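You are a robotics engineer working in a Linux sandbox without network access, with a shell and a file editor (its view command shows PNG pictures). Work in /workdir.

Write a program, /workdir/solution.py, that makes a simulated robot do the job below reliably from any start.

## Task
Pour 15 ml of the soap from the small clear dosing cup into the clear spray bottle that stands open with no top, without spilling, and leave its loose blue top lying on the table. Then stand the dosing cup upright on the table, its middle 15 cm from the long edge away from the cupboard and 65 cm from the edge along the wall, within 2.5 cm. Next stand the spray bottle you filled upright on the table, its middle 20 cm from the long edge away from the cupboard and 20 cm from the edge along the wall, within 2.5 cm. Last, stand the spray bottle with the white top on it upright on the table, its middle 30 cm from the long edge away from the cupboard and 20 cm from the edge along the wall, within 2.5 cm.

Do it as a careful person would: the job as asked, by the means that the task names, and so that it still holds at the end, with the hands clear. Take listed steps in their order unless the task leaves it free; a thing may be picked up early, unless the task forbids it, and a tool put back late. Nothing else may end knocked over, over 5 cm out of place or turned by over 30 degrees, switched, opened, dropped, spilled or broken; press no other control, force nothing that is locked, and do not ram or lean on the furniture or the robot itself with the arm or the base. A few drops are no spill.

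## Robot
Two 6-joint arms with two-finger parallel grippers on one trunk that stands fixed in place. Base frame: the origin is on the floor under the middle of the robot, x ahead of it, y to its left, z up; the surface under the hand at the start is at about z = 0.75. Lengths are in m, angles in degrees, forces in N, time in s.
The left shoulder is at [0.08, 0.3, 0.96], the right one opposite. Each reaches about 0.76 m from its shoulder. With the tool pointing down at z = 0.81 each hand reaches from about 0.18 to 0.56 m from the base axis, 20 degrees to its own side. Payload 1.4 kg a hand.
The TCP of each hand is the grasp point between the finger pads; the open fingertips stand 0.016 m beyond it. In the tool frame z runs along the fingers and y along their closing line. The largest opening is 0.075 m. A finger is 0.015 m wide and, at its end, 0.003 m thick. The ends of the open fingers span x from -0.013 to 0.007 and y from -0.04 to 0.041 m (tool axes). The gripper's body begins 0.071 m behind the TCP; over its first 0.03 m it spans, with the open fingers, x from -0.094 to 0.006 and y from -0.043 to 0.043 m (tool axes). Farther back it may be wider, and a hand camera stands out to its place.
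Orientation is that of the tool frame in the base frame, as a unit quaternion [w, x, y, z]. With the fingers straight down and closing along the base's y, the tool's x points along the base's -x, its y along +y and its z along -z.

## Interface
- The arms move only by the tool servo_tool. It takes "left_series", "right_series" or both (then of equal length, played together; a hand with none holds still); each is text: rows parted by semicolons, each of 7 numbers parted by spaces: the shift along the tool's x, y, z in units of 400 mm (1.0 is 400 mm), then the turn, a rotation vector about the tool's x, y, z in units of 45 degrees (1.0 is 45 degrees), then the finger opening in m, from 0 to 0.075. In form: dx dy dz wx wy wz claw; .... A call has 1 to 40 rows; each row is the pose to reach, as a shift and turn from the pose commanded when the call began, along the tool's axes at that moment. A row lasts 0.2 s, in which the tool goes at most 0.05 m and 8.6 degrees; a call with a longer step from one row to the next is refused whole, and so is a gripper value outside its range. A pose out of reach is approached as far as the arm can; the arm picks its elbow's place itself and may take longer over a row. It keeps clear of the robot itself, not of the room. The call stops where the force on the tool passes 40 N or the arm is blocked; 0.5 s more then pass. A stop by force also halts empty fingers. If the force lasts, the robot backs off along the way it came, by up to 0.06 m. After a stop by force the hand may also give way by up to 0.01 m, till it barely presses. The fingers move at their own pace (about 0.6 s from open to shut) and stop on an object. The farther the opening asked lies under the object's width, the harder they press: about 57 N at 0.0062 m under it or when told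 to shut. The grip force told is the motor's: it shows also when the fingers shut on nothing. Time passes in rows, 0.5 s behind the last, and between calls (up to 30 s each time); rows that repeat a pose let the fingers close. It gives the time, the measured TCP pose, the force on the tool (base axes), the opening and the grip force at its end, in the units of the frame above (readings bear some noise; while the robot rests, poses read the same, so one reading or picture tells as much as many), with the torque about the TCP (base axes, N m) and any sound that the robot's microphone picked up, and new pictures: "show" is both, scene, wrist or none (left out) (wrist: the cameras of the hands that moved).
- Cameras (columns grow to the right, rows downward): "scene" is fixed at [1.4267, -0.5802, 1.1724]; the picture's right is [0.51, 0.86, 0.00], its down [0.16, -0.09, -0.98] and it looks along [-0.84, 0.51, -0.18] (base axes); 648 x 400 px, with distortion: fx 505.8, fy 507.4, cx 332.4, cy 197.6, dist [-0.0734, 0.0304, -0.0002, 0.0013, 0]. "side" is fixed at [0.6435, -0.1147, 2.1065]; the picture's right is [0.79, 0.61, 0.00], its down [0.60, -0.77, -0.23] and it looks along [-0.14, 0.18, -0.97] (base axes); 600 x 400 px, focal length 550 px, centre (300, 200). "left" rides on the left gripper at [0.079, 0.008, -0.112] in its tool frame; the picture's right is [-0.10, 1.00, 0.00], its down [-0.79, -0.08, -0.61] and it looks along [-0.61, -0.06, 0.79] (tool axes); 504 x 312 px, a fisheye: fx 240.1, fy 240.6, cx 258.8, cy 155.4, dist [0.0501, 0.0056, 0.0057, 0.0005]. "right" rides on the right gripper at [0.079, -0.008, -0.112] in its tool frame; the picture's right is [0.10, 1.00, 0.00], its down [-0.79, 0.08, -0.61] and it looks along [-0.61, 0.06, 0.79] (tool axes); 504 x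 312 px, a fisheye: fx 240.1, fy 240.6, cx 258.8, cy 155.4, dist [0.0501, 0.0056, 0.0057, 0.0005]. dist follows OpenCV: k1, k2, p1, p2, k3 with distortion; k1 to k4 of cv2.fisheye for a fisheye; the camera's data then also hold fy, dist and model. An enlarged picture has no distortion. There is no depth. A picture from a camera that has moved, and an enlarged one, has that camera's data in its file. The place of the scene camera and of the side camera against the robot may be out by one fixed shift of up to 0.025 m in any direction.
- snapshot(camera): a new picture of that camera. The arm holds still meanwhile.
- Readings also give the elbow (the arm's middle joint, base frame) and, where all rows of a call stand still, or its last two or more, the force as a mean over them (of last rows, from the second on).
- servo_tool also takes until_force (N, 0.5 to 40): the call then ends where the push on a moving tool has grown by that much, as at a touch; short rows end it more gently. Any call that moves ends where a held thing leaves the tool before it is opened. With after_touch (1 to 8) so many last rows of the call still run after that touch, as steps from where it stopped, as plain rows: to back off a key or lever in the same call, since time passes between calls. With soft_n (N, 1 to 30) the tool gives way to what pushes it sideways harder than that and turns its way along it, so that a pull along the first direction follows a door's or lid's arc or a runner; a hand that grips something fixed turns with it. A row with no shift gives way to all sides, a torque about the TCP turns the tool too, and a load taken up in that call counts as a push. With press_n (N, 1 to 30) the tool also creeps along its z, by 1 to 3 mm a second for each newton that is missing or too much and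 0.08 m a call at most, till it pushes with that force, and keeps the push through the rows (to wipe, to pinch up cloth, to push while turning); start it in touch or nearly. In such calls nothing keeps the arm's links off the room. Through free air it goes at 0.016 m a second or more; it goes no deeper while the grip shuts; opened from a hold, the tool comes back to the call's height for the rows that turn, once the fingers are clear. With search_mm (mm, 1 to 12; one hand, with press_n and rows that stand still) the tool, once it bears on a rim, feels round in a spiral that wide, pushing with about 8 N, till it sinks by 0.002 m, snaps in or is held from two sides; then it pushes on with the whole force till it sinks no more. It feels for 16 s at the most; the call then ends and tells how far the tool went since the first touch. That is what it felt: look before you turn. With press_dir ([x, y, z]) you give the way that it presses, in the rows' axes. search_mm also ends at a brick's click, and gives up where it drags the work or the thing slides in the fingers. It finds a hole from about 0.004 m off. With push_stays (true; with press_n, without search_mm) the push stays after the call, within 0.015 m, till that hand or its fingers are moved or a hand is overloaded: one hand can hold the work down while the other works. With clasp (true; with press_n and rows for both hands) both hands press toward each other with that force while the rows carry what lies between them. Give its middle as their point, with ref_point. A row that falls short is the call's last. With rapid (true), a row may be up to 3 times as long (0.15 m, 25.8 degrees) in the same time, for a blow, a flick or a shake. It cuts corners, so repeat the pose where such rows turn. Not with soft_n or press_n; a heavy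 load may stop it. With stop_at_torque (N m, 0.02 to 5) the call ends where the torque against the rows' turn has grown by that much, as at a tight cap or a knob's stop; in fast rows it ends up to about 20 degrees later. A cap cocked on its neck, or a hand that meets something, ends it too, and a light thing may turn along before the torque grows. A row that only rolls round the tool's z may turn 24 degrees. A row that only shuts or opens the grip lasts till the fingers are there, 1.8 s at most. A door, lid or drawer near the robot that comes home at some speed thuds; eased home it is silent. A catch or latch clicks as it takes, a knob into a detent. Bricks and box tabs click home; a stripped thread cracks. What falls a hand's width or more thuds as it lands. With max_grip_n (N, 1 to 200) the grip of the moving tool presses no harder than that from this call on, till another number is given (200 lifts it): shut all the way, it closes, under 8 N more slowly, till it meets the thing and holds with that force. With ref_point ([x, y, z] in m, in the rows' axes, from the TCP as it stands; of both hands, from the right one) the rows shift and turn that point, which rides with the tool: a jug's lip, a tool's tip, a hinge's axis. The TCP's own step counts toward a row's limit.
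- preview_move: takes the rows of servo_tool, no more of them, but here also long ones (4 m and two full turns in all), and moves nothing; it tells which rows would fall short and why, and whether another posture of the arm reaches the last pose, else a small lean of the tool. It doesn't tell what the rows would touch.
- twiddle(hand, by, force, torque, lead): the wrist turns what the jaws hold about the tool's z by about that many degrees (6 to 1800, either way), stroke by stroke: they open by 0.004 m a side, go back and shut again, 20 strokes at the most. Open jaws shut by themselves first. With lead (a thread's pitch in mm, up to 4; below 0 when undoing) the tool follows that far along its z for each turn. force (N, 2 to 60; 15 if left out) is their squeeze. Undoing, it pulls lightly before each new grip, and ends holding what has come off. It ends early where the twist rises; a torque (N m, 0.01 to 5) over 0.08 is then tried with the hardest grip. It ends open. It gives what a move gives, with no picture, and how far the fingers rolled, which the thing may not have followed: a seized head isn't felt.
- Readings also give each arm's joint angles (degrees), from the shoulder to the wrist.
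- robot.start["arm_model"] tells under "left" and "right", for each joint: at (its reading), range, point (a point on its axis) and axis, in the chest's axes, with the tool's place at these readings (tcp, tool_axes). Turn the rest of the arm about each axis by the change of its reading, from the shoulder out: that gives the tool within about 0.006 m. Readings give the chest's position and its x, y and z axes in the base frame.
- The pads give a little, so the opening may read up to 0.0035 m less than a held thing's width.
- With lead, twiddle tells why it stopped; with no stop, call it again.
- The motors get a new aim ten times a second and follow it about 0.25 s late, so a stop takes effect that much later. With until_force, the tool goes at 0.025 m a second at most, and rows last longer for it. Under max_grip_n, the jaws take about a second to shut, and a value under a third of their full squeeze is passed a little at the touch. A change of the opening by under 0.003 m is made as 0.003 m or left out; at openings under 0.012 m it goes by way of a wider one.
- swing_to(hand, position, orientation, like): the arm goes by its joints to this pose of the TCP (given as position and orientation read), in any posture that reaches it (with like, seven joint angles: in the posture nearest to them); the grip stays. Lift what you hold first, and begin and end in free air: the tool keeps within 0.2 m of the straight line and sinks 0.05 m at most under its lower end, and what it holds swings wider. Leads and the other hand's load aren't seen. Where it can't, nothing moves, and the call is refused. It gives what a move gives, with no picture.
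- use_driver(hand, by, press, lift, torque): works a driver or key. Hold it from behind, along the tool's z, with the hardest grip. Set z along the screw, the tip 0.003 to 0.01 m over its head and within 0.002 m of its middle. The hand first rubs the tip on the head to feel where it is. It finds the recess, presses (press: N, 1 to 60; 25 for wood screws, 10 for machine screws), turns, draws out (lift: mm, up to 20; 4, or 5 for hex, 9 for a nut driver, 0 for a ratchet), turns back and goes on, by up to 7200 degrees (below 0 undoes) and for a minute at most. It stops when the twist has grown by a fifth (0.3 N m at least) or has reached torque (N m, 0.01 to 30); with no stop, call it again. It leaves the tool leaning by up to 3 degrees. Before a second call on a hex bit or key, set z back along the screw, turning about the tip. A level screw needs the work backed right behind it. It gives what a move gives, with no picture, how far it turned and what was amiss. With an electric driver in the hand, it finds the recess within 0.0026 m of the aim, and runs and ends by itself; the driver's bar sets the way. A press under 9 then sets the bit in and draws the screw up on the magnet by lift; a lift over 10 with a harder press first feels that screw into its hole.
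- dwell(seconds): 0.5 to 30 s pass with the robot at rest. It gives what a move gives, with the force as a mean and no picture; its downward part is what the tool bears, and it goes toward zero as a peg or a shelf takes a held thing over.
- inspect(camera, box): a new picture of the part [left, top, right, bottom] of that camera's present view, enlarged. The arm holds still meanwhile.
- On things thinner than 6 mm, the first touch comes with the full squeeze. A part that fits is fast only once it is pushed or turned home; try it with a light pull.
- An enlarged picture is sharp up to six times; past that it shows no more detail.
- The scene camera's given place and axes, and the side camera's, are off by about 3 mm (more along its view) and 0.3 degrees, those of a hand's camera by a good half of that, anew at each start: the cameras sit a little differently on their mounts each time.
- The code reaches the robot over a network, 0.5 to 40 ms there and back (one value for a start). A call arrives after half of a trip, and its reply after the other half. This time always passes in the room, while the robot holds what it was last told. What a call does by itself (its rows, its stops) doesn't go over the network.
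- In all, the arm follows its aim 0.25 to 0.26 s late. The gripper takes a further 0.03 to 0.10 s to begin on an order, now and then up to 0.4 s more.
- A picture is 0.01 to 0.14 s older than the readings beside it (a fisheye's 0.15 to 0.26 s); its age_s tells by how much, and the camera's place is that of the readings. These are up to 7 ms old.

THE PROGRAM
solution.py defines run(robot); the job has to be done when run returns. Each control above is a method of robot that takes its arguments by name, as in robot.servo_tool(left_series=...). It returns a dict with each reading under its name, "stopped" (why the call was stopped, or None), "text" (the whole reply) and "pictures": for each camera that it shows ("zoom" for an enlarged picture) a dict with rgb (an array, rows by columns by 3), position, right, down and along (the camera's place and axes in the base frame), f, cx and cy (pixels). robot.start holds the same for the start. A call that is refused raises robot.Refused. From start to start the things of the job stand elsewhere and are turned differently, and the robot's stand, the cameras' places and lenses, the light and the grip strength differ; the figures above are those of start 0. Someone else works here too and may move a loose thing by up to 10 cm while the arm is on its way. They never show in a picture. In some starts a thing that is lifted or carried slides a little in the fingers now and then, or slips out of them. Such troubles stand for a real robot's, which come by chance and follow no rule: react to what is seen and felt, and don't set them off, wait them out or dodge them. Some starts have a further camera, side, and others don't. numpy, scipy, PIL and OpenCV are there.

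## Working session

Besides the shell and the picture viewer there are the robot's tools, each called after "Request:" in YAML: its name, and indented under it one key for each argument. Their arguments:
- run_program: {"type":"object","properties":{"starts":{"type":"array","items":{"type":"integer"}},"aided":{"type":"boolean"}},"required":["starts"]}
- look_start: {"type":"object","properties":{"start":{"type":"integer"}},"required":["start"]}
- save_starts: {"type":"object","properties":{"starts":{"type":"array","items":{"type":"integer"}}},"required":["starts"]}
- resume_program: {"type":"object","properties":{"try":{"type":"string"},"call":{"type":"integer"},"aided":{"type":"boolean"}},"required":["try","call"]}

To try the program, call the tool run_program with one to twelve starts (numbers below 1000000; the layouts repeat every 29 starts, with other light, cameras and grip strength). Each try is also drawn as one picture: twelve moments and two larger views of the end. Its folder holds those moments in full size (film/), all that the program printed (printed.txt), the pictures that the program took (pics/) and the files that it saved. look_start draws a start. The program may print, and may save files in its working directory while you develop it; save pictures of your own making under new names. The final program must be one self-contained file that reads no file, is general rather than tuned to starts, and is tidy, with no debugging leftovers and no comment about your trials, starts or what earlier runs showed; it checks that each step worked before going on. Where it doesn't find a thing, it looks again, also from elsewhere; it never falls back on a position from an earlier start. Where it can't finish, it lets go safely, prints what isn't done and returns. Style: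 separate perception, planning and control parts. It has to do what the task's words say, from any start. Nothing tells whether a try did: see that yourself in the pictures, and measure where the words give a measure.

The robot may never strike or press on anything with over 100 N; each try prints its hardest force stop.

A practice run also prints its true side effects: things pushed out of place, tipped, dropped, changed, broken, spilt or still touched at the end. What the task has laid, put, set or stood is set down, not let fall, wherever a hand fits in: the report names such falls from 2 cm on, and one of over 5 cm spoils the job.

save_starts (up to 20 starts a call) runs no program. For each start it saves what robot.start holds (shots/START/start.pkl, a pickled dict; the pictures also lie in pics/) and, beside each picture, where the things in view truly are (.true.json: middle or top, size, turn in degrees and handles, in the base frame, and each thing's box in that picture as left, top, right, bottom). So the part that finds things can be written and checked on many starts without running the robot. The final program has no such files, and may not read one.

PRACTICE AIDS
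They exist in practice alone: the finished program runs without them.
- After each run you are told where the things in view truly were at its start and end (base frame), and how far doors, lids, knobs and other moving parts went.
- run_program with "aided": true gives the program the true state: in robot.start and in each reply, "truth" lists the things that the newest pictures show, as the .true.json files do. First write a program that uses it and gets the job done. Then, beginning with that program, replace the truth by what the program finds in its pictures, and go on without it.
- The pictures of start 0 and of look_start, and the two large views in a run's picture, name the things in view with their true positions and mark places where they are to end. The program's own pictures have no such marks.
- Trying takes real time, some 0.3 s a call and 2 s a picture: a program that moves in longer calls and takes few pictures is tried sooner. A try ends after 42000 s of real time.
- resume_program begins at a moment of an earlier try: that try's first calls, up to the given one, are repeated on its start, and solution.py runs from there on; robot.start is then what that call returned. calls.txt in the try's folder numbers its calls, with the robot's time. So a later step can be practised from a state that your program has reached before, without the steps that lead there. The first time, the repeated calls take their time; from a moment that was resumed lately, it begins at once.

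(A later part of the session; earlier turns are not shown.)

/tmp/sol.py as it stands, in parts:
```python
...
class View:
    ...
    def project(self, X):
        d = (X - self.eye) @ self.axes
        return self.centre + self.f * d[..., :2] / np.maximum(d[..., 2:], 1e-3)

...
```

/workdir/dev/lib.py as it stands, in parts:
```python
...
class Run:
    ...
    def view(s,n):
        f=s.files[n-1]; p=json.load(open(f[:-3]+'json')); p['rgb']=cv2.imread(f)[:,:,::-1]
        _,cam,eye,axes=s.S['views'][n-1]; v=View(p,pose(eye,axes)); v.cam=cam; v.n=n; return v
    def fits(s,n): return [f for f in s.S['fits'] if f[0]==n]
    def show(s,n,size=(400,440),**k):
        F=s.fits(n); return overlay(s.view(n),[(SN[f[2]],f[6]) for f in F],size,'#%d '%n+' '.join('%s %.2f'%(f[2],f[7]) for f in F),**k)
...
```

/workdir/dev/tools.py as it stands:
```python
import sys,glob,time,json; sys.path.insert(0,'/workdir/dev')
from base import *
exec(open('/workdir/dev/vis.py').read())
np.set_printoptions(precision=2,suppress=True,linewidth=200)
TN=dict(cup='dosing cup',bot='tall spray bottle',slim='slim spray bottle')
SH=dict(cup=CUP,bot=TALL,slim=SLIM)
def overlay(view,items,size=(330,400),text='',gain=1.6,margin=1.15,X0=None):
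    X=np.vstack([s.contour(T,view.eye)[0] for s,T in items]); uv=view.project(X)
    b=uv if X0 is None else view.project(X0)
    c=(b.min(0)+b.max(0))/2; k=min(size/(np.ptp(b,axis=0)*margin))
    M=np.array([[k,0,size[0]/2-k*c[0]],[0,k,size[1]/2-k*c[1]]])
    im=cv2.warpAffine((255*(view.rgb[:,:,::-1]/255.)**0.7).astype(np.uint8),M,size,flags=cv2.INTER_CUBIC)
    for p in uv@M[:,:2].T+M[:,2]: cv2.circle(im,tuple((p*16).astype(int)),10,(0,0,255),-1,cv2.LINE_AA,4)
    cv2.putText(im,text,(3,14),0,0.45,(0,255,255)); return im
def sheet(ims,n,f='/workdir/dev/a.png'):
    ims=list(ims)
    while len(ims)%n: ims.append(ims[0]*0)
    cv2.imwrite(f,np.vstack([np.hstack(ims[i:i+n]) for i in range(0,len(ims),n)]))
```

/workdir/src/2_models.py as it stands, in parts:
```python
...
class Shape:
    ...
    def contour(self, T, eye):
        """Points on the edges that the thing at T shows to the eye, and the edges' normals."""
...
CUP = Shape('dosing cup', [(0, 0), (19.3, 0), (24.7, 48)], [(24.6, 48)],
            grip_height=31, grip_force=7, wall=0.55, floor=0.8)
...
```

```bash
cd /workdir && n=$(grep -n TROUBLE runs/029_start339/trace.txt | head -1 | cut -d: -f1); sed -n "$((n+46)),\$p" runs/029_start339/trace.txt | grep -v "^ *[0-9.]* *#.*\(scene\|side\) " | cut -c1-190; cat dev/show.py; cat dev/lib.py; python3 - <<'E'
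import pickle
S=pickle.load(open('/workdir/runs/029_start339/trace.pkl','rb'))
for name,kw,r in S['calls']:
    if 181<r['time']<193: print(name,{k:v for k,v in kw.items() if 'series' not in k},r['time'],r['left_position'],r['left_gripper_width'],r['left_finger_force'],[ (t['centre'],t['tilt']) for t in r.get('truth',[]) if t['name'].startswith('slim')])
E
```

```text
 205.4   height 2.4 [0.749, 0.843] 5
 207.1 PARK
 213.1   move left 27 to [319. 282. 960.] miss [ 1.4 -0.2  3.1] q [-11. -27. 139.  26.  55. -29.] F [ 2. -0. -0.] w 58.9
 213.1 update cup [ 520.1 -188.6] vs truth [-20.9   7.4   0. ] tilt 0.0/0 bot [561.4 262.8] vs truth [-20.6   8.8   0. ] tilt 0.0/0 slim [565.7 131.1] vs truth [-21.3   8.1   0. ] tilt 0.0/0
 213.1  plan move the spray bottle with the white top 0.36
 213.1 TAKE slim
 230.1   move left 13 to [479. 156. 920.] miss [ 1.5  1.4 -0.5] q [17. 21. 98. 25. 86.  2.] F [-6.  3. -1.] w 75.0
 230.1 update cup [ 520.1 -188.6] vs truth [-20.9   7.4   0. ] tilt 0.0/0 bot [561.3 262.8] vs truth [-20.7   8.8   0. ] tilt 0.0/0 slim [565.6 131. ] vs truth [-21.4   8.    0. ] tilt 0.0/0
 230.1    #210 right cup  1.00 vis 1.00 [ 12.8  -6.1 -34. ] [-0.4  4.2  0. ] tilt 4.2
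 230.1   learn True [-16.5   0.9  19.5] shift [-23.  -3.  14.] twist [-0.5 -3.  -2. ]
 230.1    #211 right slim 0.77 vis 1.00 [-3.4  2.4 -3.4] [0.2 1.1 0. ] tilt 1.1
 230.1   learn True [-4.3  1.7 -2.2] shift [-29.  -0.  10.] twist [ 0.2 -3.7 -1.5]
 230.1    #212 right bot  0.78 vis 1.00 [ 2.  5. -2.] [1.  0.3 0. ] tilt 1.1
 230.1   learn True [-3.   0.3  0.9] shift [-33.   1.  11.] twist [ 0.5 -3.8 -1.5]
 230.1    #213 left  slim 0.74 vis 1.00 [-0.8  1.1 -0.5] [0.5 0.1 0. ] tilt 0.5
 230.1   learn True [ 0.6 -0.6  0.1] shift [-21.  -8.  -0.] twist [-4.2  1.3  0.6]
 235.0   move left 9 to [525. 143. 852.] miss [0.6 0.5 1.5] q [17. 33. 98.  7. 87.  2.] F [-3.  1.  1.] w 59.8
 235.0    #214 left  slim 0.72 vis 1.00 [ 0.3 -0.8 -0.2] [0.1 0.2 0. ] tilt 0.2
 235.0   learn True [-0.1  0.8  0.1] shift [-21.  -8.  -0.] twist [-4.1  1.2  0.7]
 237.5   move left 8 to [566. 131. 802.] miss [0.9 1.3 1.5] q [17. 46. 88.  4. 87.  2.] F [-8.  2.  2.] w 59.8
 237.5    #215 left  slim 0.76 vis 0.81 [ 1.6  1.3 -0.1] [0.2 0.6 0. ] tilt 0.6
 237.5   learn True [-1.1 -1.4  0.1] shift [-23. -10.  -0.] twist [-4.9  1.1 -0.1]
 238.5   move left 1 to [566. 131. 802.] miss [ 0.6 -0.9  1.4] q [17. 47. 87.  5. 86.  1.] F [-8.  1.  1.] w 59.8
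 243.6   move left 6 to [567. 131. 834.] miss [-2.3 -0.1 -4.8] q [17. 44. 85. 10. 85.  0.] F [-0. -0. -2.] w 31.6
 243.6    #217 HELD  slim 0.84 vis 0.64 [ 1.9 -1.  -2.8] [-0.3  0.1  0. ] tilt 0.9
 243.6    #219 right slim 0.79 vis 0.45 [ 4.3  6.2 -5.1] [-0.6  0.5  0. ] tilt 1.4
 243.6   learn True [ 1.  -0.2 -0.7] shift [-22. -10.  -1.] twist [-4.9  1.2 -0.1] vs truth [-19.2   7.3   1.9] tilt 0.9/1 hold [ 0.9 -1.8 54.3] 49.8
 243.6 PUT
 243.6    #220 HELD  slim 0.83 vis 0.65 [ 1.9 -1.  -2.8] [-0.2  0.1  0. ] tilt 0.9
 243.6  plan stand the spray bottle with the white top 0.36
 243.6  plan carry the spray bottle with the white top 0.27
 248.0   move left 16 to [665. 260. 834.] miss [-2.3 -0.6 -2.6] q [  6.  67.  41.  34. 105.  23.] F [-7. -0. -0.] w 31.6
 248.0    #221 HELD  slim 0.81 vis 0.68 [ 3.   0.9 -3.7] [-0.2 -0.1  0. ] tilt 0.6
 248.0    #223 right slim 0.76 vis 0.42 [17.8 12.8 -4.9] [-1.   0.3  0. ] tilt 1.5
 248.0   learn True [ 6.1  0.2 -0.9] shift [-19. -10.  -3.] twist [-4.2  0.2  0.6] vs truth [-21.6   9.9  -0.9] tilt 0.5/1 hold [ 0.4 -1.8 54.7] 49.9
 249.8   move left 4 to [664. 260. 812.] miss [-0.5 -1.5 -1.3] q [  6.  67.  44.  30. 104.  23.] F [ 8. -1. -0.] w 31.6
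 249.8    #224 HELD  slim 0.77 vis 0.69 [ 3.6  1.  -5.4] [-0.2 -0.1  0. ] tilt 0.6
 249.8   learn True [-0.3 -0.   0.3] shift [-19. -10.  -3.] twist [-4.2  0.2  0.6] vs truth [-19.1  10.6  -4.8] tilt 0.5/0 hold [-2.5 -1.8 59.5] 49.9
 249.8 SLIPPED
 249.8    #226 right slim 0.77 vis 0.40 [ 8.4 13.4 -0.6] [-1.5  0.2  0. ] tilt 1.9
 249.8   learn True [-0.8  0.1  1.4] shift [-20. -10.  -2.] twist [-4.4  0.1  0.5] vs truth [-21.3  10.1  -2. ] tilt 0.1/0 hold [-0.9 -1.8 58.2] 50.4
 251.2   move left 1 to [663. 259. 815.] miss [-0.8 -0.1  1.4] q [  6.  67.  44.  32. 104.  23.] F [-2.  0. -1.] w 31.6
 251.2    #227 HELD  slim 0.78 vis 0.69 [-0.1 -0.1  0.2] [-0.  -0.1  0. ] tilt 0.7
 251.2   height 9.7 [0.761, 0.851] 0
 252.9   move left 3 to [662. 259. 812.] miss [-2.1  0.2 -5.1] q [  6.  67.  45.  30. 104.  23.] F [10. -1. -1.] w 31.6
 252.9   height 0.1 [0.75, 0.841] 1
 254.2   move left 3 to [660. 259. 801.] miss [ 1.6 -0.8  3.2] q [  6.  67.  46.  29. 104.  23.] F [1. 0. 2.] w 31.6
 254.2   height -1.0 [0.75, 0.841] 0
 256.0 PARK
 262.7   move left 31 to [319. 282. 960.] miss [0.7 0.7 3.3] q [-12. -27. 138.  29.  55. -31.] F [2. 0. 1.] w 59.5
 262.7 update cup [ 520.1 -188.6] vs truth [-20.9   7.4   0. ] tilt 0.0/0 bot [561.3 262.8] vs truth [-20.7   8.8   0. ] tilt 0.0/0 slim [663.  259.9] vs truth [-20.    8.9   0. ] tilt 0.0/0
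from lib import *
r=Run(sys.argv[1]); ims=[r.show(int(n)) for n in sys.argv[2:]]; sheet(ims,min(4,len(ims)))
import sys,glob,time,json,pickle
for _f in sorted(glob.glob('/workdir/src/*.py')): exec(compile(open(_f).read(),_f,'exec'))
np.set_printoptions(precision=2,suppress=True,linewidth=200)
TN={CUP:'dosing cup',OPEN_BOTTLE:'tall spray bottle',CAPPED_BOTTLE:'slim spray bottle'}
_s=open('/workdir/dev/tools.py').read(); exec(_s[_s.index('def overlay'):])
def shot(i):
    s=pickle.load(open(f'/workdir/shots/{i}/start.pkl','rb')); T={}
    for f in glob.glob(f'/workdir/shots/{i}/pics/*.true.json'):
        for t in json.load(open(f))['things']: T[t['name']]=t
    return s,T
def plain_view(p):
    p=dict(p)
    if 'dist' in p:
        K=np.array([[p['f'],0,p['cx']],[0,p['fy'],p['cy']],[0,0,1]]); K2=K.copy(); K2[1,1]=p['f']
        m=cv2.initUndistortRectifyMap(K,p['dist'],None,K2,p['rgb'].shape[1::-1],cv2.CV_32FC1); p['rgb']=cv2.remap(p['rgb'],*m,cv2.INTER_CUBIC)
    return View(p,camera_pose(p))
SN={'cup':CUP,'bot':OPEN_BOTTLE,'slim':CAPPED_BOTTLE}
class Run:
    def __init__(s,d):
        s.d=sorted(glob.glob(f'/workdir/runs/{d}'))[-1]; s.S=pickle.load(open(s.d+'/trace.pkl','rb'))
        s.files=sorted(glob.glob(s.d+'/pics/*_zoom.png'),key=lambda f:int(f.split('/')[-1].split('_')[0]))
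    def view(s,n):
        f=s.files[n-1]; p=json.load(open(f[:-3]+'json')); p['rgb']=cv2.imread(f)[:,:,::-1]
        _,cam,eye,axes=s.S['views'][n-1]; v=View(p,pose(eye,axes)); v.cam=cam; v.n=n; return v
    def fits(s,n): return [f for f in s.S['fits'] if f[0]==n]
    def show(s,n,size=(400,440),**k):
        F=s.fits(n); return overlay(s.view(n),[(SN[f[2]],f[6]) for f in F],size,'#%d '%n+' '.join('%s %.2f'%(f[2],f[7]) for f in F),**k)
def crop(v,X,size=(400,330),txt=''):
    b=v.project(X); c=(b.min(0)+b.max(0))/2; k=min(size/np.ptp(b,axis=0))
    M=np.array([[k,0,size[0]/2-k*c[0]],[0,k,size[1]/2-k*c[1]]])
    a=cv2.warpAffine((255*(v.rgb[:,:,::-1]/255.)**0.65).astype(np.uint8),M,size,flags=cv2.INTER_CUBIC); cv2.putText(a,txt,(3,14),0,.45,(0,255,255)); return a
def ball(c,r): return c+r*np.vstack([np.eye(3),-np.eye(3)])
def reading(r,side): return pose(r[side+'_position'],Rotation.from_quat(np.roll(r[side+'_orientation'],-1)).as_matrix())
servo_tool {} 181.5 [0.6514, 0.1238, 0.8038] 0.0598 0.2 [([0.65, 0.12, 0.795], 0)]
servo_tool {'max_grip_n': 12} 185.0 [0.6494, 0.1249, 0.8015] 0.0316 9.8 [([0.649, 0.121, 0.795], 0)]
servo_tool {} 188.0 [0.6505, 0.1234, 0.8312] 0.0189 12.0 [([0.638, 0.124, 0.797], 15)]
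servo_tool {} 189.4 [0.6504, 0.1233, 0.8312] 0.0189 12.1 [([0.638, 0.124, 0.797], 15)]
servo_tool {} 190.5 [0.6505, 0.1233, 0.8313] 0.0189 11.8 [([0.638, 0.124, 0.797], 15)]
servo_tool {} 192.6 [0.6525, 0.1225, 0.8415] 0.0189 11.9 [([0.642, 0.122, 0.805], 20)]
```

```bash
cd /workdir/dev && python3 - <<'E'
from lib import *
r=Run('029_start339'); q=Run('029_start327')
sheet([r.show(n) for n in (164,165,166,167,171)]+[q.show(n) for n in (36,37,38)],4)
E
```

```text
Traceback (most recent call last):
  File "<stdin>", line 3, in <module>
  File "/workdir/dev/lib.py", line 27, in show
    F=s.fits(n); return overlay(s.view(n),[(SN[f[2]],f[6]) for f in F],size,'#%d '%n+' '.join('%s %.2f'%(f[2],f[7]) for f in F),**k)
                        ~~~~~~~^^^^^^^^^^^^^^^^^^^^^^^^^^^^^^^^^^^^^^^^^^^^^^^^^^^^^^^^^^^^^^^^^^^^^^^^^^^^^^^^^^^^^^^^^^^^^^^^^^^^^
  File "<string>", line 2, in overlay
ValueError: need at least one array to concatenate
```

View /workdir/dev/a.png

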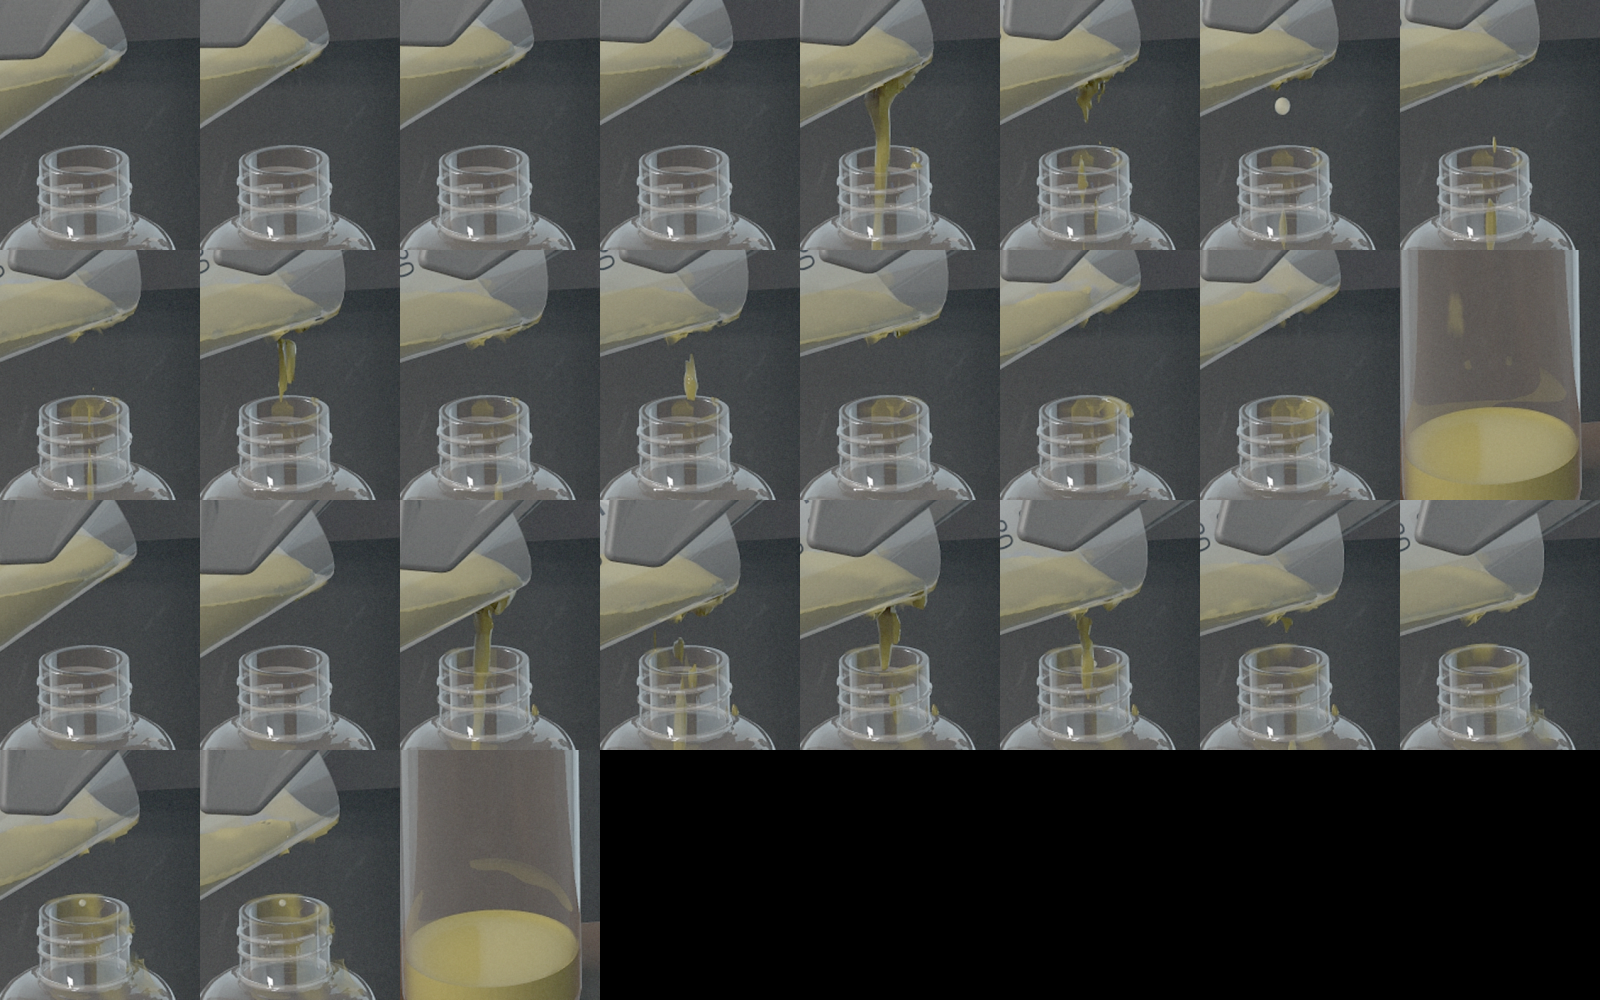

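```bash
cd /workdir/dev && python3 - <<'E'
from lib import *
r=Run('029_start339'); q=Run('029_start327')
sheet([r.show(n) for n in (163,165,166,167,171)]+[q.show(n) for n in (36,37,38)],4)
E
```

```text
(no output)
```

View /workdir/dev/a.png

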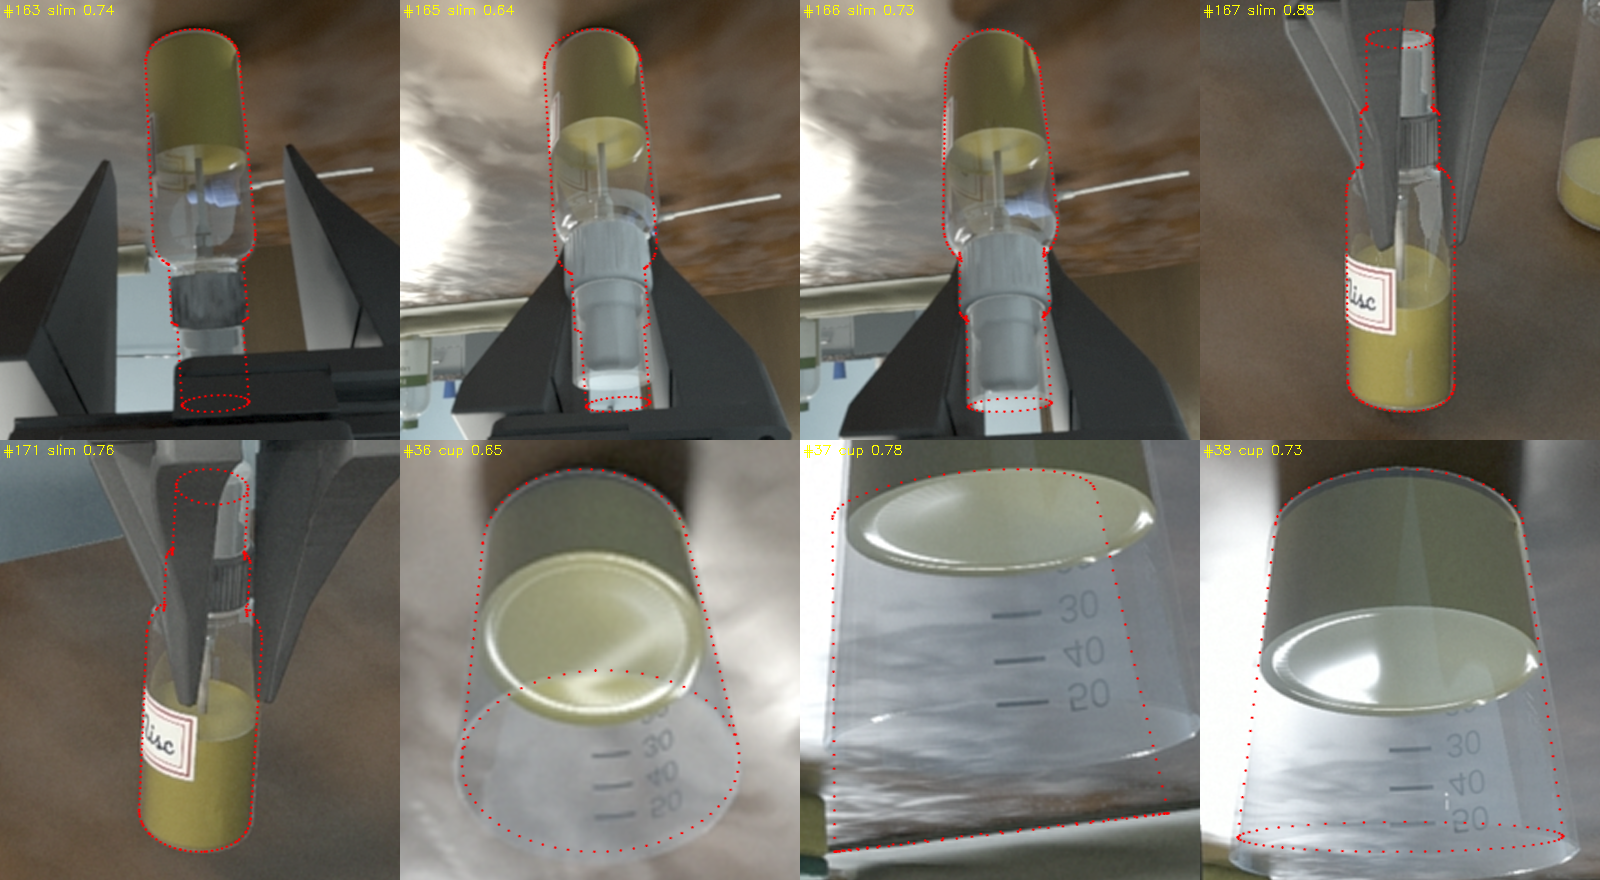

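```bash
cd /workdir && n=$(grep -n "TAKE cup" runs/029_start327/trace.txt | sed -n 2p | cut -d: -f1); sed -n "$n,$((n+32))p" runs/029_start327/trace.txt | cut -c1-180; cd dev; python3 - <<'E'
from lib import *
q=Run('029_start327')
ims=[]
for n in (36,37,38):
    v=q.view(n); F=q.fits(n)[0]; a=np.ascontiguousarray(v.rgb[:,:,::-1]); print(n,a.shape,v.f,v.centre,F[4])
    for T,c in ((F[3],(0,255,0)),(F[6],(0,0,255))):
        for p in v.project(CUP.contour(T,v.eye)[0]): cv2.circle(a,(int(p[0]),int(p[1])),2,c,-1)
    ims.append(cv2.resize(a,(520,520)))
sheet(ims,3)
E
```

```text
  55.7 TAKE cup
  75.7   move left 22 to [583.  57. 920.] miss [-0.2 -0.6  0.2] q [24. 50. 51. 44. 85. -7.] F [-8.  4. -2.] w 75.0
  75.7    #66 scene cup  1.00 vis 1.00 [-1.4  1.4 -1.5] [-0.1 -0.   0. ] tilt 0.1
  75.7    #67 scene bot  0.85 vis 1.00 [ 1.1 -0.8  0.9] [-0.1 -0.   0. ] tilt 0.1
  75.7    #68 scene slim 0.85 vis 1.00 [ 0.   0.1 -0. ] [-0.  0.  0.] tilt 0.0
  75.7 update cup [659.    9.4] vs truth [22.   5.4  0. ] tilt 0.0/0 bot [448.7  44.9] vs truth [22.7  5.9  0. ] tilt 0.0/0 slim [623.8 174.9] vs truth [23.8  4.9  0. ] tilt 0.0/0 
  75.7    #71 right bot  0.79 vis 1.00 [-10.9 -10.5   9.1] [ 1.3 -0.5  0. ] tilt 1.4
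  75.7   learn True [ 7.   8.5 -4.9] shift [ 7. 10. -5.] twist [ 0.5  0.2 -0.1]
  75.7    #72 right cup  0.95 vis 1.00 [ 2.7 -7.2  1. ] [-0.2 -0.6  0. ] tilt 0.7
  75.7   learn True [16.3  0.1 -1.3] shift [26.  7. -5.] twist [-1.3  0.6 -1.3]
  75.7    #73 right slim 0.81 vis 1.00 [ 0.7  1.7 -0.1] [-0.5  0.4  0. ] tilt 0.7
  75.7   learn True [-0.5  1.6  0.2] shift [25.  9. -5.] twist [-1.1  0.7 -1.2]
  75.7    #74 left  cup  0.67 vis 1.00 [-15.6 -18.6   1.8] [-2.1  0.5  0. ] tilt 2.1
  75.7   learn True [11.3 12.3 -1. ] shift [ 8.  6. -1.] twist [-2.6  0.2  0. ]
  81.7   move left 11 to [617.  36. 823.] miss [-0.1 -1.   1.3] q [25. 52. 77.  1. 82. -4.] F [0. 0. 2.] w 75.0
  81.7    #75 left  cup  0.80 vis 1.00 [-10.2   1.3   6.5] [ 0.1 -1.2  0. ] tilt 1.2
  81.7   learn True [ 9.8 -1.4 -5.3] shift [19.  3. -5.] twist [-2.9  1.1 -1. ]
  84.2   move left 9 to [659.   9. 781.] miss [-0.4  1.   0.1] q [26. 65. 61.  3. 83. -5.] F [-13.   6.   2.] w 75.0
  84.2    #76 left  cup  0.69 vis 1.00 [ 0.4 -3.2  0.2] [-1.6 -0.7  0. ] tilt 1.7
  84.2   learn True [ 0.3  2.6 -0.3] shift [22.  7. -4.] twist [-1.5  1.5  0.8]
  85.2   move left 1 to [659.   9. 781.] miss [ 1.4 -0.6  1.4] q [26. 66. 61.  2. 84. -3.] F [ 0. -1.  5.] w 75.0
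  85.9   move left 1 to [659.   9. 781.] miss [-3.2  1.7 -4.7] q [26. 66. 61.  3. 84. -3.] F [ 5. -3. -0.] w 75.0
  86.6   move left 1 to [659.   9. 781.] miss [-0.5  0.8 -1.5] q [26. 66. 61.  2. 84. -3.] F [-7.  4.  0.] w 75.0
  91.7   move left 6 to [662.  10. 814.] miss [-1.5  1.8 -7.8] q [26. 63. 59.  7. 84. -3.] F [ 0. -0. -2.] w 44.0
  92.6   move left 2 to [662.  10. 814.] miss [-0.4  0.8 -6.1] q [26. 63. 60.  6. 84. -3.] F [ 6. -4. -2.] w 44.0
  92.6    #78 HELD  cup  0.79 vis 0.68 [-0.3 -0.4 -0. ] [-0.1  0.1 -0. ] tilt 0.3
  92.6    #79 scene cup  0.97 vis 0.57 [-6.3  4.6 -7.5] [-0.6  1.1 -0. ] tilt 0.8
  92.6    #80 side  cup  0.56 vis 0.42 [  0.6   3.4 -15.3] [-1.1  1.6 -0. ] tilt 1.5
  92.6    #81 right cup  0.71 vis 0.63 [10.5  7.3 -6.7] [ 0.3 -1.1 -0. ] tilt 1.6
  92.6   learn True [-0.1 -0.8 -0.5] shift [22.  7. -5.] twist [-1.4  1.5  0.4] vs truth [22.6  4.9  1.1] tilt 0.1/1 hold [ 2.6  1.2 33. ] 40.0
  92.6    #82 scene bot  0.84 vis 1.00 [ 1.8 -1.3  1.3] [-0.1  0.   0. ] tilt 0.1
  92.6    #83 scene slim 0.88 vis 1.00 [ 0.5 -0.6  0.3] [-0.  0.  0.] tilt 0.0
  92.6 update bot [448.6  45. ] vs truth [22.6  6.   0. ] tilt 0.0/0 slim [623.9 174.7] vs truth [23.9  4.7  0. ] tilt 0.0/0 clutter 33
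36 (504, 504, 3) 433.9 [246.2 412.5] 0.07889091362071048
37 (504, 504, 3) 615.4 [233.6 468. ] 0.02856002809228169
38 (504, 504, 3) 452.8 [246.5 333.6] 0.018860280913271896
```

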